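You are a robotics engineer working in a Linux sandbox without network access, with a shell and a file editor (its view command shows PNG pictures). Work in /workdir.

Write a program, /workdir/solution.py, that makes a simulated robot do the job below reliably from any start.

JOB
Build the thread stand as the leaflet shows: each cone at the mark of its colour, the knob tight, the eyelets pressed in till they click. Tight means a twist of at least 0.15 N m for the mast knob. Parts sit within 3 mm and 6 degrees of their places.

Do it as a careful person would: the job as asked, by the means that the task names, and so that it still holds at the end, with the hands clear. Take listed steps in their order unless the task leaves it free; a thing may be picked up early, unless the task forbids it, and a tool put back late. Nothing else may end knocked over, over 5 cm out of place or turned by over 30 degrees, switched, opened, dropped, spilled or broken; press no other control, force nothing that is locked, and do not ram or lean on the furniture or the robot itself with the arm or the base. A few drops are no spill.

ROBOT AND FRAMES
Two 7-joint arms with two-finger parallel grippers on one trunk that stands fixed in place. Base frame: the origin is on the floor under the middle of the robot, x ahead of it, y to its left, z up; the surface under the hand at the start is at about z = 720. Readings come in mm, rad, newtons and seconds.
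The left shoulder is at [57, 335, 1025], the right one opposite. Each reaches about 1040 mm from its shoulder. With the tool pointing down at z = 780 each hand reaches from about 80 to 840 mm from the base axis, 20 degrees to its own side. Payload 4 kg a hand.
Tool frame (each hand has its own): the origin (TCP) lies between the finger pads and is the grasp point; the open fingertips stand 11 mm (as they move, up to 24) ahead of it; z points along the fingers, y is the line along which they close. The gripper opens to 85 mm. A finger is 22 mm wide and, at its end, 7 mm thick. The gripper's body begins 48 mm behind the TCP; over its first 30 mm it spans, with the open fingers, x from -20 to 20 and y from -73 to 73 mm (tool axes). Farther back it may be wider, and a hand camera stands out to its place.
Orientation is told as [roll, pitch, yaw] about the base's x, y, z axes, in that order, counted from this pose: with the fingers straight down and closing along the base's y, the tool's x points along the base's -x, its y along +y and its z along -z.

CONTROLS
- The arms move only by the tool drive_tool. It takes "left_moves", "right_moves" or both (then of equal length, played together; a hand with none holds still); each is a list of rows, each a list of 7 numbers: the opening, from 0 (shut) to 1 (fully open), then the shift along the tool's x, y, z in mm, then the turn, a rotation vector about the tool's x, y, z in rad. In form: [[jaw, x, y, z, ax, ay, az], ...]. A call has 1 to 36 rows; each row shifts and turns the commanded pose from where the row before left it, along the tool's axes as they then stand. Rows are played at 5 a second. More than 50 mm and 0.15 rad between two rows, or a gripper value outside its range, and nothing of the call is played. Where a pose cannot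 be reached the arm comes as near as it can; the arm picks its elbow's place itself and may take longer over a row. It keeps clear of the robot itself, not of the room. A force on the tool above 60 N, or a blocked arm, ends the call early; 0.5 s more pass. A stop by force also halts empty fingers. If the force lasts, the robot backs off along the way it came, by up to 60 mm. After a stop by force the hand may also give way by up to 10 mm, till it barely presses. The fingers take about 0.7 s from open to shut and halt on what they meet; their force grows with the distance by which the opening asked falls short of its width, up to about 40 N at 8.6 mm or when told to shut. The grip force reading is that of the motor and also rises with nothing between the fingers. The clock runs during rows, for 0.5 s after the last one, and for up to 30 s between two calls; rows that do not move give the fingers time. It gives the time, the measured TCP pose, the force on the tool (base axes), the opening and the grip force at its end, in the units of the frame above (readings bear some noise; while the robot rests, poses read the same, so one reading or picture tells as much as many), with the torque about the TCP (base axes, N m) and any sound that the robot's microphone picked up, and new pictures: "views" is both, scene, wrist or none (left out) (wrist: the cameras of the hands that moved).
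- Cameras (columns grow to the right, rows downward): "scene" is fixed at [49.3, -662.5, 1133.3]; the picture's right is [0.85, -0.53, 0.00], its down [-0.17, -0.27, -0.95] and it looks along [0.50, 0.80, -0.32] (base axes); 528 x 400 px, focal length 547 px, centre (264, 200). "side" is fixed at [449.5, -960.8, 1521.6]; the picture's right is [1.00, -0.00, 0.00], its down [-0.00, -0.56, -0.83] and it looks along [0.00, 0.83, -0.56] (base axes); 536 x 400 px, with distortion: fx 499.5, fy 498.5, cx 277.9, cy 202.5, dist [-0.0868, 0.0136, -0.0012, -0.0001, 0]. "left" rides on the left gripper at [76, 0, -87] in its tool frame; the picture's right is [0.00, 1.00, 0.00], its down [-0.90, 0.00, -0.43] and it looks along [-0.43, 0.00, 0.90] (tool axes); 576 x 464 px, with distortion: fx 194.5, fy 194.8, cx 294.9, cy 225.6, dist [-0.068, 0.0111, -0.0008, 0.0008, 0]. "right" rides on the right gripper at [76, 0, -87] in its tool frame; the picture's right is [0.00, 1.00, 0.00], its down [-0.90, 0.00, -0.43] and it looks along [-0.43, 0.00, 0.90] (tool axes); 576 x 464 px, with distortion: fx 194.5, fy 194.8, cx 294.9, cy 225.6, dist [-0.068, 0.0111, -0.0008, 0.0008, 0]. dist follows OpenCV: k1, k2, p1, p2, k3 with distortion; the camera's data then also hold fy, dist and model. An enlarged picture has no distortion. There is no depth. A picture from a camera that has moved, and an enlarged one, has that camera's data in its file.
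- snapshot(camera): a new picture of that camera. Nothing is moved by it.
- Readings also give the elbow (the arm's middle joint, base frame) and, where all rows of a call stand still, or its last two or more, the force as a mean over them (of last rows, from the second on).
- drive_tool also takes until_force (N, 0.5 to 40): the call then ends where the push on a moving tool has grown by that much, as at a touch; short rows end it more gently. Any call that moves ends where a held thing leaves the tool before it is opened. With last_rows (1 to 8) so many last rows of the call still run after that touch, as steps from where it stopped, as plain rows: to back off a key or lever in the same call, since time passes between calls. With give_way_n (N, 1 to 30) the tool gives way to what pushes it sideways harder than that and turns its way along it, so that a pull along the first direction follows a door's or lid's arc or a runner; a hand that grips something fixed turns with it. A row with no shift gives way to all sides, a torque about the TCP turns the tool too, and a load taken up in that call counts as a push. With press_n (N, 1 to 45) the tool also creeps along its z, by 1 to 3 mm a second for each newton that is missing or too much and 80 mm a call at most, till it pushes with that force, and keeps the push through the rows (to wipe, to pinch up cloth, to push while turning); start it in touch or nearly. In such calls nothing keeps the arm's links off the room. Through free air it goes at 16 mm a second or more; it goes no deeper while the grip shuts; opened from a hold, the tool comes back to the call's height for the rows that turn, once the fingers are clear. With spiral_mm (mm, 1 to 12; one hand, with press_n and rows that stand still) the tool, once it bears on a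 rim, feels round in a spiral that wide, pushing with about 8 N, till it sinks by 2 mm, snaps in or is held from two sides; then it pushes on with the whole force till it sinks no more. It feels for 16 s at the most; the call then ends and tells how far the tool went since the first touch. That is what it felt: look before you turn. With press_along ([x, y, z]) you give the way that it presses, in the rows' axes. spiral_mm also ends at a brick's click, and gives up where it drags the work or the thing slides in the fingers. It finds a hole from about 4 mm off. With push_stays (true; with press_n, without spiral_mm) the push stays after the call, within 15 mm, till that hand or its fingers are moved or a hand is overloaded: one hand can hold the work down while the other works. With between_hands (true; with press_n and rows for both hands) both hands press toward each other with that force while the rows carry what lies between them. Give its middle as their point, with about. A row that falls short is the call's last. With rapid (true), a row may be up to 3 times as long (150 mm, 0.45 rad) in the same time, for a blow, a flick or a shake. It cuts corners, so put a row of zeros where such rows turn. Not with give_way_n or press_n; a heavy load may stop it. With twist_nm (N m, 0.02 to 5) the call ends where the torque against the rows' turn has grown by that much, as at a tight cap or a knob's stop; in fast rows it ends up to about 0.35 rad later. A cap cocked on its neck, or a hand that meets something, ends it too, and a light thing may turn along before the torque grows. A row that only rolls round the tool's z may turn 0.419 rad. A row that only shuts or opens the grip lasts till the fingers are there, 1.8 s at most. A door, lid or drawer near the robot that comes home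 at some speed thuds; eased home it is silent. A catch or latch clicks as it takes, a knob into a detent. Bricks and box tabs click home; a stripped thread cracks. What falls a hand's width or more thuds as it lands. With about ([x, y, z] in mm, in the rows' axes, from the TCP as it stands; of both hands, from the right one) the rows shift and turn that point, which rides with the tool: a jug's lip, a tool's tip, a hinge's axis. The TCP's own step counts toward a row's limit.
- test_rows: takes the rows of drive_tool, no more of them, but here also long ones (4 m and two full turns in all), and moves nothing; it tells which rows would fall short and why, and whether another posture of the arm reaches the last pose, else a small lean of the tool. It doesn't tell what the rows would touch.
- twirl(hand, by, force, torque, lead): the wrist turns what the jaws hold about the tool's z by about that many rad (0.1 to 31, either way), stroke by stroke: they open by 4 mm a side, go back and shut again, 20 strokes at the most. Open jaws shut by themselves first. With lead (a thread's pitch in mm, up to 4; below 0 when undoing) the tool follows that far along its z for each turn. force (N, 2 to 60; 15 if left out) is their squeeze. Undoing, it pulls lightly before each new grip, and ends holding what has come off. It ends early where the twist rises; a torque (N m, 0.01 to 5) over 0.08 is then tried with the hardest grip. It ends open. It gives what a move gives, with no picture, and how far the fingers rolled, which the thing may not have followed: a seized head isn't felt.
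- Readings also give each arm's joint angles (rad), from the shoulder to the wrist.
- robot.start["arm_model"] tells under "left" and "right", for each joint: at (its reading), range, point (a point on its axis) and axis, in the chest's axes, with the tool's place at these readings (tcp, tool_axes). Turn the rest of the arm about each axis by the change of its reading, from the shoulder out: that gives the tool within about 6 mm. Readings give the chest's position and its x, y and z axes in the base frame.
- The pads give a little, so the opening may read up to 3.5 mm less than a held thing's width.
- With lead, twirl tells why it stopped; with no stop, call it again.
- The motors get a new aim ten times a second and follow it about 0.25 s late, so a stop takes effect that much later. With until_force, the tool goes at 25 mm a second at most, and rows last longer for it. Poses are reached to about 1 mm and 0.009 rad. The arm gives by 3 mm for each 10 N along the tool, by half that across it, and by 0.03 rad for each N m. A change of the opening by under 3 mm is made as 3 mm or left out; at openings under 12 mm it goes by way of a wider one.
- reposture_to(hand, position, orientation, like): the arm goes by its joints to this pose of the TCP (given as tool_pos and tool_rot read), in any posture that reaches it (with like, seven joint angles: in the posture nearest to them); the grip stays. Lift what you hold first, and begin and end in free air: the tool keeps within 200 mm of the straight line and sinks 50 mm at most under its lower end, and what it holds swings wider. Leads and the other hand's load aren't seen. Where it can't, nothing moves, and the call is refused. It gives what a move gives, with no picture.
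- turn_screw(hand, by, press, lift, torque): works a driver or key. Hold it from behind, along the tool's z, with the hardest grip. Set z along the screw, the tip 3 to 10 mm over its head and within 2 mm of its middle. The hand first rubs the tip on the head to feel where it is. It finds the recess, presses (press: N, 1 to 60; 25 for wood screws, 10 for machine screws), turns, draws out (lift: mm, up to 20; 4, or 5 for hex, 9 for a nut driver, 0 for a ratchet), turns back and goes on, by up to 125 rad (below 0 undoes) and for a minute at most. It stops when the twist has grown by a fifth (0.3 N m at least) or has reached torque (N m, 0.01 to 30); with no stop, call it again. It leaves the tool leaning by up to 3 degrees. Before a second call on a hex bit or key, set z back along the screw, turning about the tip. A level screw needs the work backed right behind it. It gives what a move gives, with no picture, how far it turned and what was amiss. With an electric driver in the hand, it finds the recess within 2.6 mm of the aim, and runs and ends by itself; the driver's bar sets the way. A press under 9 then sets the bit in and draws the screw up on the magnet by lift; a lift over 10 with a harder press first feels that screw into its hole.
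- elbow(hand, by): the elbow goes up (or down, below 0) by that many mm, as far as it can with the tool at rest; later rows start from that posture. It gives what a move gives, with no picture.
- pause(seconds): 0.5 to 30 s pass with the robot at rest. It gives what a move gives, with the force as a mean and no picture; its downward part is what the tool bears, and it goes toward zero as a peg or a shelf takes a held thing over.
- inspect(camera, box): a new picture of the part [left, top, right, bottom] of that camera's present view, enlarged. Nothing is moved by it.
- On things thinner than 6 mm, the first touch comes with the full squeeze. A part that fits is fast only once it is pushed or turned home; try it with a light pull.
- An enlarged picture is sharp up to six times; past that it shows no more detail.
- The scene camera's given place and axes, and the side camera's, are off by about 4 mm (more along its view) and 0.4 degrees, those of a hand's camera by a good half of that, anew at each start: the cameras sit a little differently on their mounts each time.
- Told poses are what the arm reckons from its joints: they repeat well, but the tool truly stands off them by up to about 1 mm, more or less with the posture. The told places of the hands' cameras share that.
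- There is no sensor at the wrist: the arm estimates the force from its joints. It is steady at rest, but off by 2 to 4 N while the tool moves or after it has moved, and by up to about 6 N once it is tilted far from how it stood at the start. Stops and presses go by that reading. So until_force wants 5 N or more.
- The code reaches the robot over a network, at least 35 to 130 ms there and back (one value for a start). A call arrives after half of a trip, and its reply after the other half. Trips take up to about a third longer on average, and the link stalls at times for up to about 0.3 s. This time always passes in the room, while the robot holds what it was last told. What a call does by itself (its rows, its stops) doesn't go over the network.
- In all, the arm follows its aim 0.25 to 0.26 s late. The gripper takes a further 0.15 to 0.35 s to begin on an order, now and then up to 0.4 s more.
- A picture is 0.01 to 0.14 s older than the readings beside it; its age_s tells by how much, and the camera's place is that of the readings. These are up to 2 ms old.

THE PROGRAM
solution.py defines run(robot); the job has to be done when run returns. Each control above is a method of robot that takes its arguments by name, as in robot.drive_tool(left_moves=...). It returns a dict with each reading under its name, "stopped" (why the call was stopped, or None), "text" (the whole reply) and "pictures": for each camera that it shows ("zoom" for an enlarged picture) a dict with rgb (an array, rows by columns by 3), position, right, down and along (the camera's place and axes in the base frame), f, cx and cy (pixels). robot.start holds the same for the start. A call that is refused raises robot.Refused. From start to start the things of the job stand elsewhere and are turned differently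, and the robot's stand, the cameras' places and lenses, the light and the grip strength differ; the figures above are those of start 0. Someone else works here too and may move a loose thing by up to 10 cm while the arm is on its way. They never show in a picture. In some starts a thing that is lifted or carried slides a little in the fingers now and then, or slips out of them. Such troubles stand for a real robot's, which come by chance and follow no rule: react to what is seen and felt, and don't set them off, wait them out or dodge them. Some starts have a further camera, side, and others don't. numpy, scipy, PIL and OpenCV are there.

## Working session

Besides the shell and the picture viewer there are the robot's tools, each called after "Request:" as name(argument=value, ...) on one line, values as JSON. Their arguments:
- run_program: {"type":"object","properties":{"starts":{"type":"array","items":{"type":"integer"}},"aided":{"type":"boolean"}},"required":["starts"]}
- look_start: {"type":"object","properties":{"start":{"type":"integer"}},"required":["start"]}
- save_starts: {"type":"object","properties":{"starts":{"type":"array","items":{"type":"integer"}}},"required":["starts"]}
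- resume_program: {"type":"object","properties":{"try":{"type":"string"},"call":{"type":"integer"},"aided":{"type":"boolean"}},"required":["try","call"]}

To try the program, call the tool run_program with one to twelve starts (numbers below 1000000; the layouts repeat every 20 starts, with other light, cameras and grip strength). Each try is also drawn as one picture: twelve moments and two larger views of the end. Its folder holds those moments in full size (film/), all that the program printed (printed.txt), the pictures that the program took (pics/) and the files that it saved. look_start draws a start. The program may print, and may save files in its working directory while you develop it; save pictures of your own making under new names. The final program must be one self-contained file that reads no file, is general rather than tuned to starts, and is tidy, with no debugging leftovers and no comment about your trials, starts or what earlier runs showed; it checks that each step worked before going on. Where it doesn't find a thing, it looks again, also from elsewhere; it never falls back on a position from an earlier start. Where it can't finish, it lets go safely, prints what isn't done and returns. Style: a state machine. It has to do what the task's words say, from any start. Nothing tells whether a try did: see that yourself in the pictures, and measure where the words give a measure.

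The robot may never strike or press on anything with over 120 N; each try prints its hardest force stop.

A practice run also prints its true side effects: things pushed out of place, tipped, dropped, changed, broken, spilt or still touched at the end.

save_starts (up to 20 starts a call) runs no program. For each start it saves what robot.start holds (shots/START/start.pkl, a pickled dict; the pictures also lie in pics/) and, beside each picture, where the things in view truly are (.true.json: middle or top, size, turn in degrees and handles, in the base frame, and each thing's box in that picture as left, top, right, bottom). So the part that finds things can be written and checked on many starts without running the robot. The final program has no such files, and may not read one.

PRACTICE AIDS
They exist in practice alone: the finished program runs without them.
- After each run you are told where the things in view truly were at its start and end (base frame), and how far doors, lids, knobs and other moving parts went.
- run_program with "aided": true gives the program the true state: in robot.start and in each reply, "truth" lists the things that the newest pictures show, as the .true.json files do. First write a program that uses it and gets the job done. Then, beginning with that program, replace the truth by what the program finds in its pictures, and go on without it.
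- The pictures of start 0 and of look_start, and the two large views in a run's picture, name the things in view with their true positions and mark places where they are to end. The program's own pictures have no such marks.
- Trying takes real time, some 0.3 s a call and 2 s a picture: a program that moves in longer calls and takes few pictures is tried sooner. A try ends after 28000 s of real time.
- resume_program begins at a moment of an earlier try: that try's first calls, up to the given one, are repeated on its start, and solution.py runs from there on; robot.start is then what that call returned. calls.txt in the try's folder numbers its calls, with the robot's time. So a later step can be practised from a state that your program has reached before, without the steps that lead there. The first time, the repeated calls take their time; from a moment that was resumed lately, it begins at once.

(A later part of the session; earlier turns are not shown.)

```bash
cd /workdir/dev; cat p1_geom.py p2_pieces.py p2_models.py
```

```text
"""Builds the thread stand: pads, holders, cones, masts, guide arm, knob and eyelets.

Lengths are in mm, angles in rad, forces in N; places are in the robot's base frame
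unless a name says otherwise.
"""
import functools
import heapq
import itertools

import cv2
import numpy as np
from scipy import ndimage
from scipy.spatial import ConvexHull, KDTree
from scipy.spatial.transform import Rotation

TABLE = 720.0
UP = np.array([0.0, 0.0, 1.0])
TOOL_DOWN = np.diag([-1.0, 1.0, -1.0])
SIDE = {"left": 1, "right": -1}
deg = np.radians


class Trouble(Exception):
    """A step did not work; it may work when it is tried again."""


class Dropped(Trouble):
    """The part has left the fingers."""


# ---------------------------------------------------------------- poses

def turn(vector):
    """The matrix of a rotation vector."""
    return cv2.Rodrigues(np.asarray(vector, float))[0]


def turn_vector(matrix):
    return Rotation.from_matrix(matrix).as_rotvec()


def wrap(angle, period=2 * np.pi):
    return (angle + period / 2) % period - period / 2


def vec(x, y, z=0.0):
    return np.array([x, y, z], float)


def heading(angle):
    return vec(np.cos(angle), np.sin(angle))


class Pose:
    """A place p and axes R (as columns)."""

    def __init__(self, p=(0, 0, 0), R=None):
        self.p = np.array(p, float)
        self.R = np.eye(3) if R is None else np.array(R, float)

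    @staticmethod
    def upright(p, yaw=0.0):
        return Pose(p, turn(UP * yaw))

    @staticmethod
    def tool(p, yaw):
        """A tool that points straight down."""
        return Pose(p, turn(UP * yaw) @ TOOL_DOWN)

    def __call__(self, points):
        return np.asarray(points, float) @ self.R.T + self.p

    def __matmul__(self, other):
        return Pose(self(other.p), self.R @ other.R)

    def inverse(self):
        return Pose(-self.R.T @ self.p, self.R.T)

    def moved(self, shift):
        return Pose(self.p + shift, self.R)

    def raised(self, height):
        return self.moved(UP * height)

    def nudged(self, change):
        """Shifted by change[:3] and turned by change[3:], both in the outer axes."""
        return Pose(self.p + change[:3], turn(change[3:]) @ self.R)

    def distance(self, other):
        """How far apart two poses are, a turn counting as it moves a point 100 mm away."""
        return float(np.linalg.norm(self.p - other.p) + 100 * np.linalg.norm(turn_vector(self.R.T @ other.R)))

    @property
    def yaw(self):
        return float(np.arctan2(-self.R[0, 1], self.R[1, 1]))

    @property
    def tilt(self):
        """How far the z axis is from pointing up."""
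        return float(np.arccos(np.clip(self.R[2, 2], -1, 1)))


# ---------------------------------------------------------------- convex shapes

# The way in which red, green and blue change at the edge of a patch of each colour.
SHADES = {None: (0, 0, 0), "metal": (0, 0, 0), "grey": (-0.5, -0.2, 0.4), "dark": (-0.33, -0.33, -0.33),
          "hole": (-0.33, -0.33, -0.33), "white": (-0.1, 0.1, 0.7), "red": (0.6, -0.6, 0.0), "yellow": (0.3, 0.3, -0.6),
          "blue": (-0.6, 0.0, 0.6), "green": (-0.6, 0.6, 0.0)}

DULL = ("white", "grey", "dark")


class Piece:
    """A convex piece of a model.

    Layers count upward. A flat piece shows only from above, and one of weight 0 is not looked for.
    """

    def __init__(self, corners, colour=None, layer=0, weight=1.0):
        self.corners = np.asarray(corners, float)
        self.foot, self.solid = self.corners[:, 2].min(), np.ptp(self.corners[:, 2]) > 1e-6
        self.colour, self.layer, self.weight = colour, layer, weight

    def covers(self, other, eye):
        """Whether the other piece's outline does not show where it lies against this one."""
        return self.solid and (self.layer - other.layer) * (eye[2] - max(self.foot, other.foot)) >= 0

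    def planes(self):
        few = self.corners[::3] if len(self.corners) >= 96 else self.corners
        return np.unique(ConvexHull(few).equations.round(5), axis=0)

    def skin(self, spacing):
        """Points spread over the surface."""
        points = []
        for a, b, c in self.corners[ConvexHull(self.corners).simplices]:
            count = int(np.ceil(max(map(np.linalg.norm, (b - a, c - a, c - b))) / spacing))
            u, v = np.array([(i, j) for i in range(count + 1) for j in range(count + 1 - i)]).T / count
            points.append(a + u[:, None] * (b - a) + v[:, None] * (c - a))
        points = np.vstack([self.corners, *points])
        return points[np.unique(np.round(points / spacing), axis=0, return_index=True)[1]]


class Solid:
    """A solid piece at its place in the room."""

    def __init__(self, piece, pose):
        self.corners = pose(piece.corners)
        self.low, self.high = self.corners.min(0), self.corners.max(0)
        self.normals = piece.planes[:, :3] @ pose.R.T
        self.offsets = piece.planes[:, 3] - self.normals @ pose.p

    def gap(self, points, limit):
        """About how far the nearest of the points is, up to a limit; below 0 if it is inside."""
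        near = points[np.all((points > self.low - limit) & (points < self.high + limit), axis=1)]
        return min(limit, (near @ self.normals.T + self.offsets).max(1).min()) if len(near) else limit

    def hides(self, eye, points, margin=1.0):
        """Which of the points lie behind it."""
        rays = points - eye
        length = np.linalg.norm(rays, axis=1)
        rate = rays / length[:, None] @ self.normals.T
        when = (margin - self.normals @ eye - self.offsets) / np.where(np.abs(rate) < 1e-9, 1e-9, rate)
        enter = np.where(rate < 0, when, 0).max(1, initial=0)
        leave = np.where(rate < 0, np.inf, when).min(1)
        return enter < np.minimum(leave, length - 2.5 * margin)


def solids_of(model, pose):
    return [Solid(piece, pose) for piece in model if piece.solid]


def circle(radius, z, x=0.0, y=0.0, count=48):
    angles = np.linspace(0, 2 * np.pi, count, endpoint=False)
    return np.column_stack([x + radius * np.cos(angles), y + radius * np.sin(angles), np.full(count, z)])


def oblong(depth, width, z, x=0.0, y=0.0, corner=0.0):
    signs = ((1, 1), (-1, 1), (-1, -1), (1, -1))
    return np.vstack([circle(corner, z, x + a * (depth / 2 - corner), y + b * (width / 2 - corner),
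                             16 if corner else 1) for a, b in signs])


def drum(*rings, x=0.0, y=0.0):
    """A round solid from the radius and height of its rings."""
    return np.vstack([circle(radius, z, x, y) for radius, z in rings])


def post(*squares):
    """A square solid from the width and height of its sections."""
    return np.vstack([oblong(width, width, z) for width, z in squares])


def block(depth, width, low, high, x=0.0, y=0.0):
    return np.vstack([oblong(depth, width, low, x, y), oblong(depth, width, high, x, y)])


# ---------------------------------------------------------------- the parts

PITCH = 78.0
PLATE = 14.0
SPINDLE_TOP = 84.0
SOCKET_X, SOCKET_TOP = 54.0, 54.0
PAD_HEIGHT = 8.6
ROWS = (-PITCH, 0.0, PITCH)
THREADS = ("yellow", "red", "blue")


class Kind:
    """A kind of part. Its model stands on z = 0 as it does in the finished stand.

    grip is the height of the TCP over the foot when it is held, width what the fingers then
    span, and period the turn after which it looks the same (0: it is round). A reversible
    part has two ends that are alike.
    """

    def __init__(self, name, model, grip=0.0, width=0.0, period=0.0, reversible=False, probes=None):
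        self.name, self.model, self.probes = name, model, probes
        self.grip, self.width, self.period, self.reversible = grip, width, period, reversible
        self.corners = np.vstack([piece.corners for piece in model])
        self.height = self.corners[:, 2].max()
        self.middle = (self.corners.min(0) + self.corners.max(0)) / 2

    def is_shaped_like(self, other):
        return np.array_equal(self.corners, other.corners)

    def skin(self):
        return np.vstack([piece.skin(7.0) for piece in self.model if piece.solid])

    def symmetries(self):
        """The poses, in its own axes, in which the part is the same."""
        spins = [Pose.upright((0, 0, 0), yaw) for yaw in np.arange(0, 2 * np.pi - 1e-6, self.period or deg(15))]
        flip = Pose(UP * self.height, turn((0, np.pi, 0)))
        return spins + [flip @ spin for spin in spins if self.reversible]

    def rests(self):
        """The poses in which it can lie on a level surface at the origin, the upright one first."""
        solid = [piece.corners for piece in self.model if piece.solid]
        centre = np.average([c.mean(0) for c in solid], axis=0, weights=[ConvexHull(c).volume for c in solid])
        outline = self.corners[:, ::2].round(3)
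        outline = outline[ConvexHull(outline).vertices]
        poses = [Pose()]
        for a, b in zip(outline, np.roll(outline, -1, 0)):
            length, angle = np.linalg.norm(b - a), np.arctan2(*(b - a)[::-1])
            if length > 6 and 1 < (centre[::2] - a) @ (b - a) / length < length - 1 and abs(angle) > 0.1:
                lying = Pose(R=turn((0, angle, 0)))
                poses.append(lying.moved(-vec(lying(centre)[0], 0, lying(self.corners)[:, 2].min())))
        return [pose for pose in poses if not (self.reversible and pose.tilt > 3)]

    def without(self, colours):
        """The model as it looks in a light in which some colours tell nothing."""
        return [Piece(piece.corners, None if piece.colour in colours else piece.colour, piece.layer, piece.weight)
                for piece in self.model]


def base_kind(colours):
    """The base, about the foot of its middle spindle; x points to the socket."""
    model = [Piece(block(118, 240, 0, PLATE, 10.5), weight=0),
             Piece(block(24, 24, PLATE, SOCKET_TOP, SOCKET_X), layer=1, weight=0),
             Piece(oblong(24, 24, SOCKET_TOP, SOCKET_X), layer=2, weight=0.5)]
    for colour, y in zip(colours, ROWS):
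        model += [Piece(oblong(12, 36, PLATE, -37, y, 2.5), colour, 1),
                  Piece(drum((3, PLATE), (3, SPINDLE_TOP - 2.5), (1.5, SPINDLE_TOP), y=y), layer=3, weight=0.5)]
    return Kind("base", model, period=2 * np.pi)


def guide_arm_kind(colours):
    """The guide arm, about the foot of its hub."""
    model = [Piece(block(24, 184, 0, 10, -SOCKET_X), "dark"), Piece(block(30, 24, 0, 10, -27), "dark"),
             Piece(post((24, 0), (24, 20)), "dark"), Piece(oblong(8.2, 8.2, 19), "hole", 1, 0.5)]
    for colour, hole, dot in zip(colours, ROWS, (-60, -18, 60)):
        model += [Piece(circle(6, 10, -SOCKET_X, dot), colour, 1), Piece(circle(5, 9.5, -SOCKET_X, hole), "hole", 1, 0.5)]
    return Kind("guide arm", model, grip=26, width=24, period=2 * np.pi)


def cone_kind(colour):
    model = [Piece(drum((26.7, 2), (17.8, 97.5)), colour), Piece(drum((9.9, 97.5), (9.4, 108)), layer=1),
             Piece(circle(7.6, 108), "hole", 2), Piece(drum((26.7, 0), (26.7, 2)), layer=-1, weight=0)]
    return Kind(f"{colour} cone", model, grip=75, width=44)


PAD = Kind("pad", [Piece(drum((27, 0), (27, PAD_HEIGHT)), "grey"), Piece(circle(3.55, PAD_HEIGHT), "hole", 1)],
           grip=22.6, width=54, reversible=True)
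HOLDER = Kind("cone holder", [Piece(drum((17.2, 0), (13.2, 40)), "white"), Piece(circle(3.45, 40), "hole", 1)],
              grip=38, width=31)
CONES = {colour: cone_kind(colour) for colour in THREADS}
LOWER_MAST = Kind("lower mast", [Piece(post((10, 0), (12, 1), (12, 119), (10, 120)), "metal"),
                                 Piece(oblong(11, 11, 119.5), layer=1, weight=0.5)],
                  grip=112, width=12, period=np.pi / 2, reversible=True)
COUPLER = Kind("coupler", [Piece(post((23, 0), (23, 64)), "dark"), Piece(oblong(14.4, 14.4, 64), layer=1, weight=0.5)],
               grip=58, width=23, period=np.pi / 2, reversible=True)
UPPER_MAST = Kind("threaded mast", [Piece(post((10, 0), (12, 1), (12, 110)), "metal"),
                                    Piece(post((8, 110), (8, 129), (7, 129.5))),
                                    Piece(drum((2.8, 129.5), (2.8, 140.5), (2, 141.5)))],
                  grip=101, width=12, period=np.pi / 2)
KNOB = Kind("knob", [Piece(drum((13.9, 3.8), (13.9, 14.7)), "green"), Piece(circle(3.25, 14.7), "hole", 1),
                     Piece(drum((8, 0), (8, 3.8)), weight=0)], grip=26.5, width=27.5)
EYELET = Kind("eyelet", [Piece(drum((8, 9), (8, 17.5), (6.5, 19)), "white"),
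                         Piece(drum((4, 0), (5, 1.5), (5, 9)), "white")], grip=35.5, width=16)
THREAD_PITCH = 1.0
THREAD_START = 5.7
# The guide arm in the base's axes, as its weight makes the mast lean.
SAGGING_ARM = Pose((SOCKET_X - 6.3, 0, 247.8), turn((0, deg(-3.5), 0)))

# The rack, about the foot of its first eyelet; x runs along it to the masts.
RACK_TOP = 32.0
RACK = Kind("rack", [Piece(block(206.5, 53.5, 0, RACK_TOP, 76.7), weight=0.3)], period=2 * np.pi)
RACK_PLACES = [(EYELET, vec(x, 0, RACK_TOP - 9)) for x in (0, 35, 70)]
RACK_PLACES += [(LOWER_MAST, vec(111.5, 0, 7)), (UPPER_MAST, vec(157.5, 0, 7))]


def rack_with(places):
    """The rack as it looks with parts in it. Standing masts mirror the wood and have no colour."""
    parts = [Piece(piece.corners + place, piece.colour if kind is EYELET else None, piece.layer + 1, piece.weight)
             for kind, place in places for piece in kind.model if piece is not EYELET.model[1]]
    return Kind("rack", RACK.model + parts, period=2 * np.pi)


# The leaflet on its prop, about the middle of its foot.
LEAFLET = Kind("leaflet", [Piece([(x, y, z) for x, z in ((-2, 0), (150, 268), (190, 0)) for y in (-214, 214)])],
               period=2 * np.pi,
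               probes=[("white", [(8, y, 15) for y in range(-200, 201, 25)], [(-9, y, 0) for y in range(-200, 201, 25)])]
               + [("white", [(x, side * 204, x * 1.75 + 2) for x in (5, 10, 15)],
                   [(x, side * 218, x * 1.75 + 2) for x in (0, 3, 6)]) for side in (1, -1)])

# The table with the wall behind it, about a point on its middle line.
TABLE_DEPTH = 590.0
ROOM = Kind("table", [Piece(block(100, 3000, 0, 1200, TABLE_DEPTH / 2 + 50)), Piece(block(TABLE_DEPTH, 3000, -40, 0))],
            period=2 * np.pi,
            probes=[("wood", *[[(side * (TABLE_DEPTH / 2 + out), y, 0) for y in range(-300, 301, 20)] for out in (-7, 7)])
                    for side in (1, -1)])
```

```bash
cd /workdir/dev; cat p3_vision.py p4_hand.py
```

```text
# ---------------------------------------------------------------- pictures and model fits

LENS_SPREAD = np.array([2.0, 2.0, 2.0, 0.004, 0.004, 0.004])


class Lens:
    """A hand camera's told mount in the tool's axes, and how far its true pose is off that."""

    def __init__(self, mount):
        self.mount = mount
        self.error = Pose()


class View:
    """A picture from a hand's camera, with the camera's pose when it was taken."""

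    def __init__(self, picture, lens):
        self.rgb = np.asarray(picture["rgb"], np.float32)
        axes = np.array([picture["right"], picture["down"], picture["along"]], float).T
        self.told = Pose(picture["position"], Rotation.from_matrix(axes).as_matrix())
        self.lens = lens
        self.f = np.array([picture["f"], picture.get("fy", picture["f"])], float)
        self.centre = np.array([picture["cx"], picture["cy"]], float)
        self.dist = picture.get("dist")
        self.size = np.array(self.rgb.shape[1::-1])
        self.hand_solids = []
        self._smooth = {}

    @property
    def camera(self):
        return self.told @ self.lens.error

    @property
    def tool(self):
        return self.told @ self.lens.mount.inverse()

    def project(self, points, camera=None):
        camera = camera or self.camera
        local = (np.asarray(points, float) - camera.p) @ camera.R
        flat = np.clip(local[..., :2] / np.maximum(local[..., 2:], 1.0), -4, 4)
        if self.dist is not None:
            k1, k2, p1, p2 = self.dist[:4]
            x, y = flat[..., 0], flat[..., 1]
            r2 = x * x + y * y
            gain = 1 + k1 * r2 + k2 * r2 * r2
            flat = np.stack([x * gain + 2 * p1 * x * y + p2 * (r2 + 2 * x * x),
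                             y * gain + 2 * p2 * x * y + p1 * (r2 + 2 * y * y)], -1)
        return flat * self.f + self.centre - 0.5

    def scale(self, point):
        """Pixels per mm at a point."""
        camera = self.camera
        return self.f[0] / max((point - camera.p) @ camera.R[:, 2], 20.0)

    def inside(self, pixels, margin=3):
        return np.all((pixels >= margin) & (pixels < self.size - 1 - margin), axis=-1)

    def read(self, pixels, blur=0.0):
        """The colours at a two-dimensional array of pixel places."""
        blur = round(blur * 2) / 2
        if blur not in self._smooth:
            self._smooth[blur] = cv2.GaussianBlur(self.rgb, (0, 0), blur) if blur else self.rgb
        return cv2.remap(self._smooth[blur], pixels.astype(np.float32), None, cv2.INTER_LINEAR,
                         borderMode=cv2.BORDER_REPLICATE)

    def shows(self, points, solids=()):
        """Which points are in the picture, and behind neither the hand nor the solids."""
        eye = self.camera.p
        shown = self.inside(self.project(points))
        if shown.any():
            low, high = np.minimum(points.min(0), eye), np.maximum(points.max(0), eye)
            for solid in [*self.hand_solids, *solids]:
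                if np.all(solid.low < high + 2) and np.all(solid.high > low - 2):
                    shown[shown] = ~solid.hides(eye, points[shown])
        return shown


class Edges:
    """Points along a model's outline as one view shows it, with their outward normals."""

    def __init__(self, view, model, pose, solids=()):
        self.view = view
        eye = pose.inverse()(view.camera.p)
        pieces = [p for p in model if p.solid or eye[2] > p.foot]
        flat = [view.project(pose(p.corners)).astype(np.float32) for p in pieces]
        rings = [cv2.convexHull(f, clockwise=False, returnPoints=False)[:, 0] for f in flat]
        rows = [(np.zeros((0, 3)), np.zeros((0, 2)), np.zeros((0, 3)), np.zeros(0))]
        for piece, pixels, ring in zip(pieces, flat, rings):
            if not piece.weight or len(ring) < 3:
                continue
            following = np.roll(ring, -1)
            sides = (pixels[following] - pixels[ring]).astype(float)
            length = np.linalg.norm(sides, axis=1) + 1e-9
            ends = np.cumsum(length)
            count = int(np.clip(ends[-1] / 4, 16, 140))
            along = (np.arange(count) + 0.5) * ends[-1] / count
            k = np.minimum(np.searchsorted(ends, along), len(ring) - 1)
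            share = ((along - ends[k] + length[k]) / length[k])[:, None]
            points = piece.corners[ring[k]] * (1 - share) + piece.corners[following[k]] * share
            normals = sides[k][:, ::-1] * [1, -1] / length[k][:, None]
            outside = view.project(pose(points)) + normals * 0.7
            keep = np.ones(count, bool)
            for cover, corners, outline in zip(pieces, flat, rings):
                if cover is not piece and cover.covers(piece, eye):
                    keep &= ~within(corners[outline], outside)
            rows.append((points[keep], normals[keep], np.tile(SHADES[piece.colour], (keep.sum(), 1)),
                         np.full(keep.sum(), piece.weight)))
        columns = [np.concatenate(column) for column in zip(*rows)]
        shown = view.shows(pose(columns[0]), solids)
        self.points, self.normals, self.shades, self.weights = (column[shown] for column in columns)
        self.share = shown.mean() if len(shown) else 0.0

    def contrast(self, pixels, blur):
        """How clearly the expected edge shows at pixels (points x places x 2), and the colour step."""
        half = self.normals[:, None] * max(0.8, blur)
        inner, outer = self.view.read(pixels - half, blur), self.view.read(pixels + half, blur)
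        change = inner - outer
        signed = np.any(self.shades != 0, axis=1)[:, None]
        step = np.where(signed, np.einsum("ijk,ik->ij", change, self.shades),
                        np.sqrt((change ** 2).mean(-1)))
        return step / ((inner + outer).mean(-1) / 2 + 40), step

    def seek(self, pose, reach):
        """Finds where the picture's edges lie, within reach (pixels) along each normal."""
        start = self.view.project(pose(self.points))
        blur = float(np.clip(reach / 5, 1.0, 3.0))
        offsets = np.linspace(-reach, reach, 2 * int(min(reach * 2, 20)) + 1)
        clear, step = self.contrast(start[:, None] + offsets[:, None] * self.normals[:, None], blur)
        middle = step[:, 1:-1]
        peak = (middle >= step[:, :-2]) & (middle > step[:, 2:])
        merit = np.sqrt(np.maximum(clear[:, 1:-1], 0)) * np.exp(-(offsets[1:-1] / reach) ** 2) * peak
        best = merit.argmax(1) + 1
        row = np.arange(len(best))
        before, top, after = (step[row, best + k] for k in (-1, 0, 1))
        fine = np.clip(0.5 * (after - before) / np.maximum(2 * top - before - after, 1e-6), -1, 1)
        self.found = start + (offsets[best] + fine * (offsets[1] - offsets[0]))[:, None] * self.normals
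        self.trust = np.clip((clear[row, best] - 0.01) / 0.05, 0, 1) * peak[row, best - 1]
        self.reach = np.full(len(best), reach)

    def misfit(self, pose):
        return ((self.view.project(pose(self.points)) - self.found) * self.normals).sum(1)


def within(polygon, pixels):
    """Which pixels lie in a convex polygon, as cv2.convexHull orders it."""
    sides = np.roll(polygon, -1, 0) - polygon
    away = pixels[:, None] - polygon
    return np.all(sides[:, 0] * away[..., 1] - sides[:, 1] * away[..., 0] >= 0, axis=1)


def slide_to_match(views, model, pose, radius, solids=(), axes=np.eye(3)[:2]):
    """The best match of the outline when it is slid along two axes: score and pose."""
    sets = [e for e in (Edges(v, model, pose, solids) for v in views) if len(e.points) >= 10]
    if not sets:
        return 0.0, pose
    scales = [e.view.scale(pose(e.points.mean(0))) for e in sets]
    step = max(radius / 14, 1.0 / max(scales))
    line = np.arange(-np.ceil(radius / step), np.ceil(radius / step) + 1) * step
    shifts = np.stack(np.meshgrid(line, line), -1).reshape(-1, 2) @ axes
    score = 0.0
    for edges, scale in zip(sets, scales):
        pixels = edges.view.project(pose(edges.points)[:, None] + shifts)
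        clear = edges.contrast(pixels, float(np.clip(step * scale * 0.7, 1, 4)))[0]
        score = score + edges.weights @ (np.tanh(clear / 0.12) * edges.view.inside(pixels))
    return float(score.max() / sum(e.weights.sum() for e in sets)), pose.moved(shifts[score.argmax()])


def leeway(shifts, turns, axes=np.eye(3), lever=np.zeros(3)):
    """The ways in which a pose may be off: shifts along and turns about axes (columns).

    lever leads from the point that it turns about to its origin.
    """
    rows = [np.r_[axis * size, 0, 0, 0] for axis, size in zip(axes.T, shifts) if size]
    rows += [np.r_[np.cross(axis, lever), axis] * size for axis, size in zip(axes.T, turns) if size]
    return np.array(rows)


def fit(views, model, pose, ways, reach=3.0, solids=(), lens=None):
    """Fits a model's pose, and the error of a lens if one is given, to the edges in the views.

    Gives the pose and the share of the visible outline that the pictures bear out.
    """
    first, first_error = pose, lens and lens.error
    amount = np.zeros(len(ways) + (6 if lens else 0))

    def take(values):
        if lens:
            lens.error = first_error.nudged(values[-6:] * LENS_SPREAD)
        return first.nudged(values[:len(ways)] @ ways)

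    def misfit(values):
        trial = take(values)
        return np.concatenate([e.misfit(trial) for e in sets])

    for span in np.geomspace(max(reach, 0.8), 0.8, 4).tolist() + [0.8]:
        sets = [e for e in (Edges(v, model, pose, solids) for v in views) if len(e.points) >= 8]
        if not sets:
            return first, 0.0
        for edges in sets:
            edges.seek(pose, max(span * edges.view.scale(pose(edges.points.mean(0))), 2.5))
        limit, trust, weight = (np.concatenate(c) for c in zip(*[(e.reach, e.trust, e.weights) for e in sets]))
        miss = misfit(amount)
        slope = np.array([(misfit(amount + d) - miss) / 0.01 for d in np.eye(len(amount)) * 0.01]).T
        for _ in range(4):
            share = 0.25 * weight * trust / (1 + (miss / (0.25 * limit)) ** 2) / np.maximum(limit / 4, 1) ** 2
            normal = slope.T @ (slope * share[:, None]) + np.eye(len(amount))
            change = -np.linalg.solve(normal, slope.T @ (share * miss) + amount)
            amount, miss = amount + change, miss + slope @ change
        pose = take(amount)
    return pose, float(weight @ (trust * (np.abs(miss) < 0.5 * limit)) / weight.sum())

# ---------------------------------------------------------------- the hands

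FULL_OPENING = 85.0
UPPER_ARM, FOREARM, WRIST_LENGTH = 421.0, 315.0, 309.0
SHORTEST_ARM, LONGEST_ARM = 252.0, 728.0
MOST_BEND = deg(112)


def finger_length(opening):
    """How far the fingertips stand ahead of the TCP."""
    return float(np.interp(opening, (0, 12, 28, 40, 54, 70, 85), (24, 24.3, 23.5, 22.4, 20.2, 16.1, 11)))


@functools.lru_cache
def hand_shape(opening):
    """The pieces of the hand that its camera can see, and points all over it, in the tool's axes."""
    tip, gap = finger_length(opening), opening / 2
    knuckle = 66 + 8 * opening / FULL_OPENING

    def limb(side, *sections):
        return Piece([(a * x, side * y, z) for x, near, far, z in sections for a in (1, -1) for y in (near, far)])

    seen = [Piece(block(42, 70, -80, -48))]
    for side in (1, -1):
        seen += [limb(side, (11, gap, gap + 7.5, tip), (11, gap, gap + 7.5, tip - 38)),
                 limb(side, (7, gap + 7, gap + 9, tip - 3), (9, gap + 5, gap + 15, tip - 38)),
                 limb(side, (15, gap + 2, gap + 28, tip - 37), (20, gap - 1, gap + 30, tip - 50), (20, 6, knuckle, -80))]
    rest = [drum((46, -142), (46, -78))[::4], drum((50, -355), (50, -142))[::4], block(44, 36, -122, -76, 80),
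            block(30, 34, -128, -82, -52), block(60, 96, -182, -146, 56)]
    return seen, np.vstack([piece.skin(6.0) for piece in seen] + [Piece(c).skin(14.0) for c in rest])


class Arm:
    """The kinematics of one arm, from the robot's own description."""

    def __init__(self, model, chest, side):
        self.at = np.array(model["at"], float)
        self.axes = np.array(model["axis"], float) @ chest.R.T
        self.axes /= np.linalg.norm(self.axes, axis=1)[:, None]
        self.points = chest(model["point"])
        self.tool = chest @ Pose(model["tcp"], np.array(model["tool_axes"]).T)
        self.shoulder = vec(*self.points[0][:2], self.points[1][2])
        self.side = side

    def bearing(self, place):
        return float(np.arctan2(place[1] - self.shoulder[1], place[0] - self.shoulder[0]))

    def length(self, tool):
        return np.linalg.norm(tool((0, 0, -WRIST_LENGTH)) - self.shoulder)

    def slack(self, tool):
        """How much farther the arm could stretch or fold, and the wrist bend, than this pose needs."""
        length = self.length(tool)
        along = (tool((0, 0, -WRIST_LENGTH)) - self.shoulder) / length
        upward = (UP - along * along[2]) / np.sqrt(1 - along[2] ** 2)
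        cosine = np.clip((length ** 2 + FOREARM ** 2 - UPPER_ARM ** 2) / (2 * length * FOREARM), -1, 1)
        forearm = cosine * along - np.sqrt(1 - cosine ** 2) * upward
        bend = np.arccos(np.clip(forearm @ tool.R[:, 2], -1, 1))
        return min(LONGEST_ARM - length, length - SHORTEST_ARM, (MOST_BEND - bend) * WRIST_LENGTH)

    def headroom(self, tool):
        """How far the tool can rise from this pose."""
        wrist = tool((0, 0, -WRIST_LENGTH)) - self.shoulder
        return np.sqrt(max((LONGEST_ARM - 1) ** 2 - wrist[:2] @ wrist[:2], 0)) - wrist[2]

    def within_reach(self, tool):
        """The pose, drawn toward the shoulder as far as it has to be."""
        for _ in range(3):
            tool = tool.moved(heading(self.bearing(tool.p)) * min(LONGEST_ARM - 8 - self.length(tool), 0))
        return tool

    def winding(self, tool):
        """The wrist's turn away from the end of its range, from 0 to a full turn."""
        return (self.side * (tool.yaw - self.bearing(tool.p))) % (2 * np.pi)

    def joints_for(self, tool):
        """Joint angles that reach a pose with the elbow up and a little outward."""
        angles = np.array([-self.side * self.bearing(tool.p), 0.7, -0.3, 1.3, 0, 1.2,
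                           np.pi - self.winding(tool)])
        for _ in range(60):
            link, points, axes = Pose(), [], []
            for point, axis, change in zip(self.points, self.axes, angles - self.at):
                points.append(link(point))
                axes.append(link.R @ axis)
                swing = turn(axis * change)
                link = link @ Pose(point - swing @ point, swing)
            reached = link @ self.tool
            miss = np.r_[tool.p - reached.p, 300 * turn_vector(tool.R @ reached.R.T)]
            slope = np.vstack([np.cross(axes, reached.p - points).T, 300 * np.array(axes).T])
            slope[:, 2] = 0
            step = np.linalg.solve(slope.T @ slope + 25 * np.eye(7), slope.T @ miss)
            angles += step / max(1, np.abs(step).max() / 0.3)
            angles[3] = max(angles[3], 0.1)
        angles[6] = np.clip(angles[6], -2.9, 2.9)
        return angles


class Hand:
    """One arm with its gripper and camera.

    aim is the pose that it was last told to take, load the thing in its fingers, and hold
    that thing's pose in the tool's axes. balks are the poses at which the present step went wrong,
    and bounds the least and most y between which the table bears no strange things.
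    """

    def __init__(self, robot, name, readings):
        self.robot, self.name, self.side, self.readings = robot, name, SIDE[name], readings
        chest = Pose(readings["chest position"], np.array(readings["chest axes"]).T)
        self.arm = Arm(robot.start["arm_model"][name], chest, self.side)
        self.rest = Pose.tool((330, self.side * 420, 1060), self.side * deg(90))
        self.aim, self.bias = self.pose, Pose()
        self.jaw = float(np.clip(self.opening / FULL_OPENING, 0, 1))
        self.still, self.balks, self.bounds = True, [], (-np.inf, np.inf)
        self.load, self.hold, self.span = None, Pose(), 0.0
        self.lens = Lens(Pose())
        self.wide = View(robot.snapshot(camera=name)["pictures"][name], self.lens)
        self.lens.mount = self.pose.inverse() @ self.wide.told

    def reading(self, what):
        return self.readings[f"{self.name}_{what}"]

    @property
    def pose(self):
        angles = self.reading("tool_rot")
        return Pose(self.reading("tool_pos"), Rotation.from_euler("xyz", angles).as_matrix() @ TOOL_DOWN)

    @property
    def seen(self):
        """The tool's pose among the things as its camera last placed them."""
        return self.pose @ self.bias

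    @property
    def opening(self):
        return float(self.reading("width"))

    @property
    def force(self):
        return np.array(self.reading("force"), float)

    @property
    def torque(self):
        return np.array(self.reading("ft_torque"), float)

    @property
    def held(self):
        """The pose of the load."""
        return self.seen @ self.hold

    def note(self, reply):
        self.readings.update(reply)
        self.still = False
        return reply

    def pause(self, seconds=0.5):
        self.note(self.robot.pause(seconds=seconds))
        self.still = True
        self.mind_load()

    def mind_load(self, stopped=None):
        if self.load and (self.opening < self.span - 6 or "left the tool" in (stopped or "")):
            self.load = None
            raise Dropped("the part left the fingers")

    def play(self, rows, **options):
        """Plays rows of shifts and turns; gives the reason if they were stopped."""
        for first in range(0, len(rows), 36):
            moves = [[self.jaw, *map(float, row)] for row in rows[first:first + 36]]
            reply = self.note(self.robot.drive_tool(**{f"{self.name}_moves": moves}, **options))
            if reply["stopped"]:
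                return reply["stopped"]
        return None

    def follow(self, poses, step=45.0, **options):
        """Moves through poses in straight lines; gives the reason if it was stopped."""
        rows, here = [], self.aim
        for there in poses:
            swing, shift = turn_vector(here.R.T @ there.R), there.p - here.p
            most = 0.41 if np.abs(swing[:2]).max() + np.abs(shift @ here.R)[:2].max() < 1e-6 else 0.145
            count = int(max(1, np.ceil(np.linalg.norm(shift) / step), np.ceil(np.linalg.norm(swing) / most)))
            for k in range(count):
                axes = here.R @ turn(swing * k / count)
                rows.append(np.r_[axes.T @ shift / count, swing / count].round(7))
            here = there
        stopped = self.play(rows, **options)
        self.aim = self.pose if stopped else here
        self.mind_load(stopped)
        return stopped

    def go(self, poses, step=45.0):
        """Moves through free air."""
        stopped = self.follow(poses, step)
        if not stopped and self.pose.distance(self.aim) > 10:
            self.pause()
        if stopped or self.pose.distance(self.aim) > 10:
            self.aim = self.pose
            raise Trouble(f"the {self.name} hand did not get to its place")

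    def shift(self, shift, step=45.0, **options):
        return self.follow([self.aim.moved(shift)], step, **options)

    def rise(self, height):
        self.shift(UP * np.clip(self.arm.headroom(self.aim) + 3, 0, height), 10.0)

    def settle(self, tool, point=(0, 0, 0), within=0.5):
        """Goes a short way to a pose and makes up for what a point of the tool then falls short."""
        for attempt in range(5):
            if not self.still:
                self.pause()
            if self.pose.distance(self.aim) > 3.5:
                self.aim = self.pose
            here = self.seen
            miss, swing = tool(point) - here(point), np.linalg.norm(turn_vector(here.R.T @ tool.R))
            if np.linalg.norm(miss * (1, 1, 0.5)) < within + 0.08 * attempt and swing < 0.015:
                return
            afar = swing >= 0.015 or np.linalg.norm(miss) > 1.5
            self.go([self.aim @ here.inverse() @ tool if afar else self.aim.moved(0.7 * miss)], 15.0)
        self.pause()

    def open_to(self, opening):
        self.load = None
        self.jaw = float(np.clip(opening / FULL_OPENING, 0, 1))
        self.play([np.zeros(6)])

    def unwind(self, tool):
        """Goes to a pose by the joints, in the working posture."""
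        angles = Rotation.from_matrix(tool.R @ TOOL_DOWN).as_euler("xyz")
        self.note(self.robot.reposture_to(hand=self.name, position=tool.p.tolist(), orientation=angles.tolist(),
                                          like=self.arm.joints_for(tool).tolist()))
        self.aim = tool

    def camera_over(self, place, height, yaw):
        """The upright tool pose, as near as the arm reaches, that has the camera over a place."""
        x, y = place[:2] - Pose.tool((0, 0, 0), yaw)(self.lens.mount.p)[:2]
        return self.arm.within_reach(Pose.tool((max(x, 250), y, height), yaw))

    def view(self, picture):
        view = View(picture, self.lens)
        view.hand_solids = solids_of(hand_shape(round(self.opening))[0], view.tool)
        self.bias = self.pose.inverse() @ view.tool
        return view

    def look(self, points=None, margin=8.0):
        """A picture: the whole view, or enlarged to hold the points and a margin (mm) round them."""
        if not self.still:
            self.pause()
        if points is None:
            return self.view(self.robot.snapshot(camera=self.name)["pictures"][self.name])
        camera = self.pose @ self.lens.mount @ self.lens.error
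        around = np.asarray(points, float).reshape(-1, 1, 3) + margin * np.vstack([np.eye(3), -np.eye(3)])
        pixels = self.wide.project(around.reshape(-1, 3), camera)
        size = self.wide.size
        low, high = np.clip(pixels.min(0), 0, size), np.clip(pixels.max(0), 0, size)
        half = size * np.clip(((high - low) / size).max(), 1 / 6, 0.95) / 2
        middle = np.clip((low + high) / 2, half, size - half)
        box = [int(round(v)) for v in (*(middle - half), *(middle + half))]
        return self.view(self.robot.inspect(camera=self.name, box=box)["pictures"]["zoom"])
```

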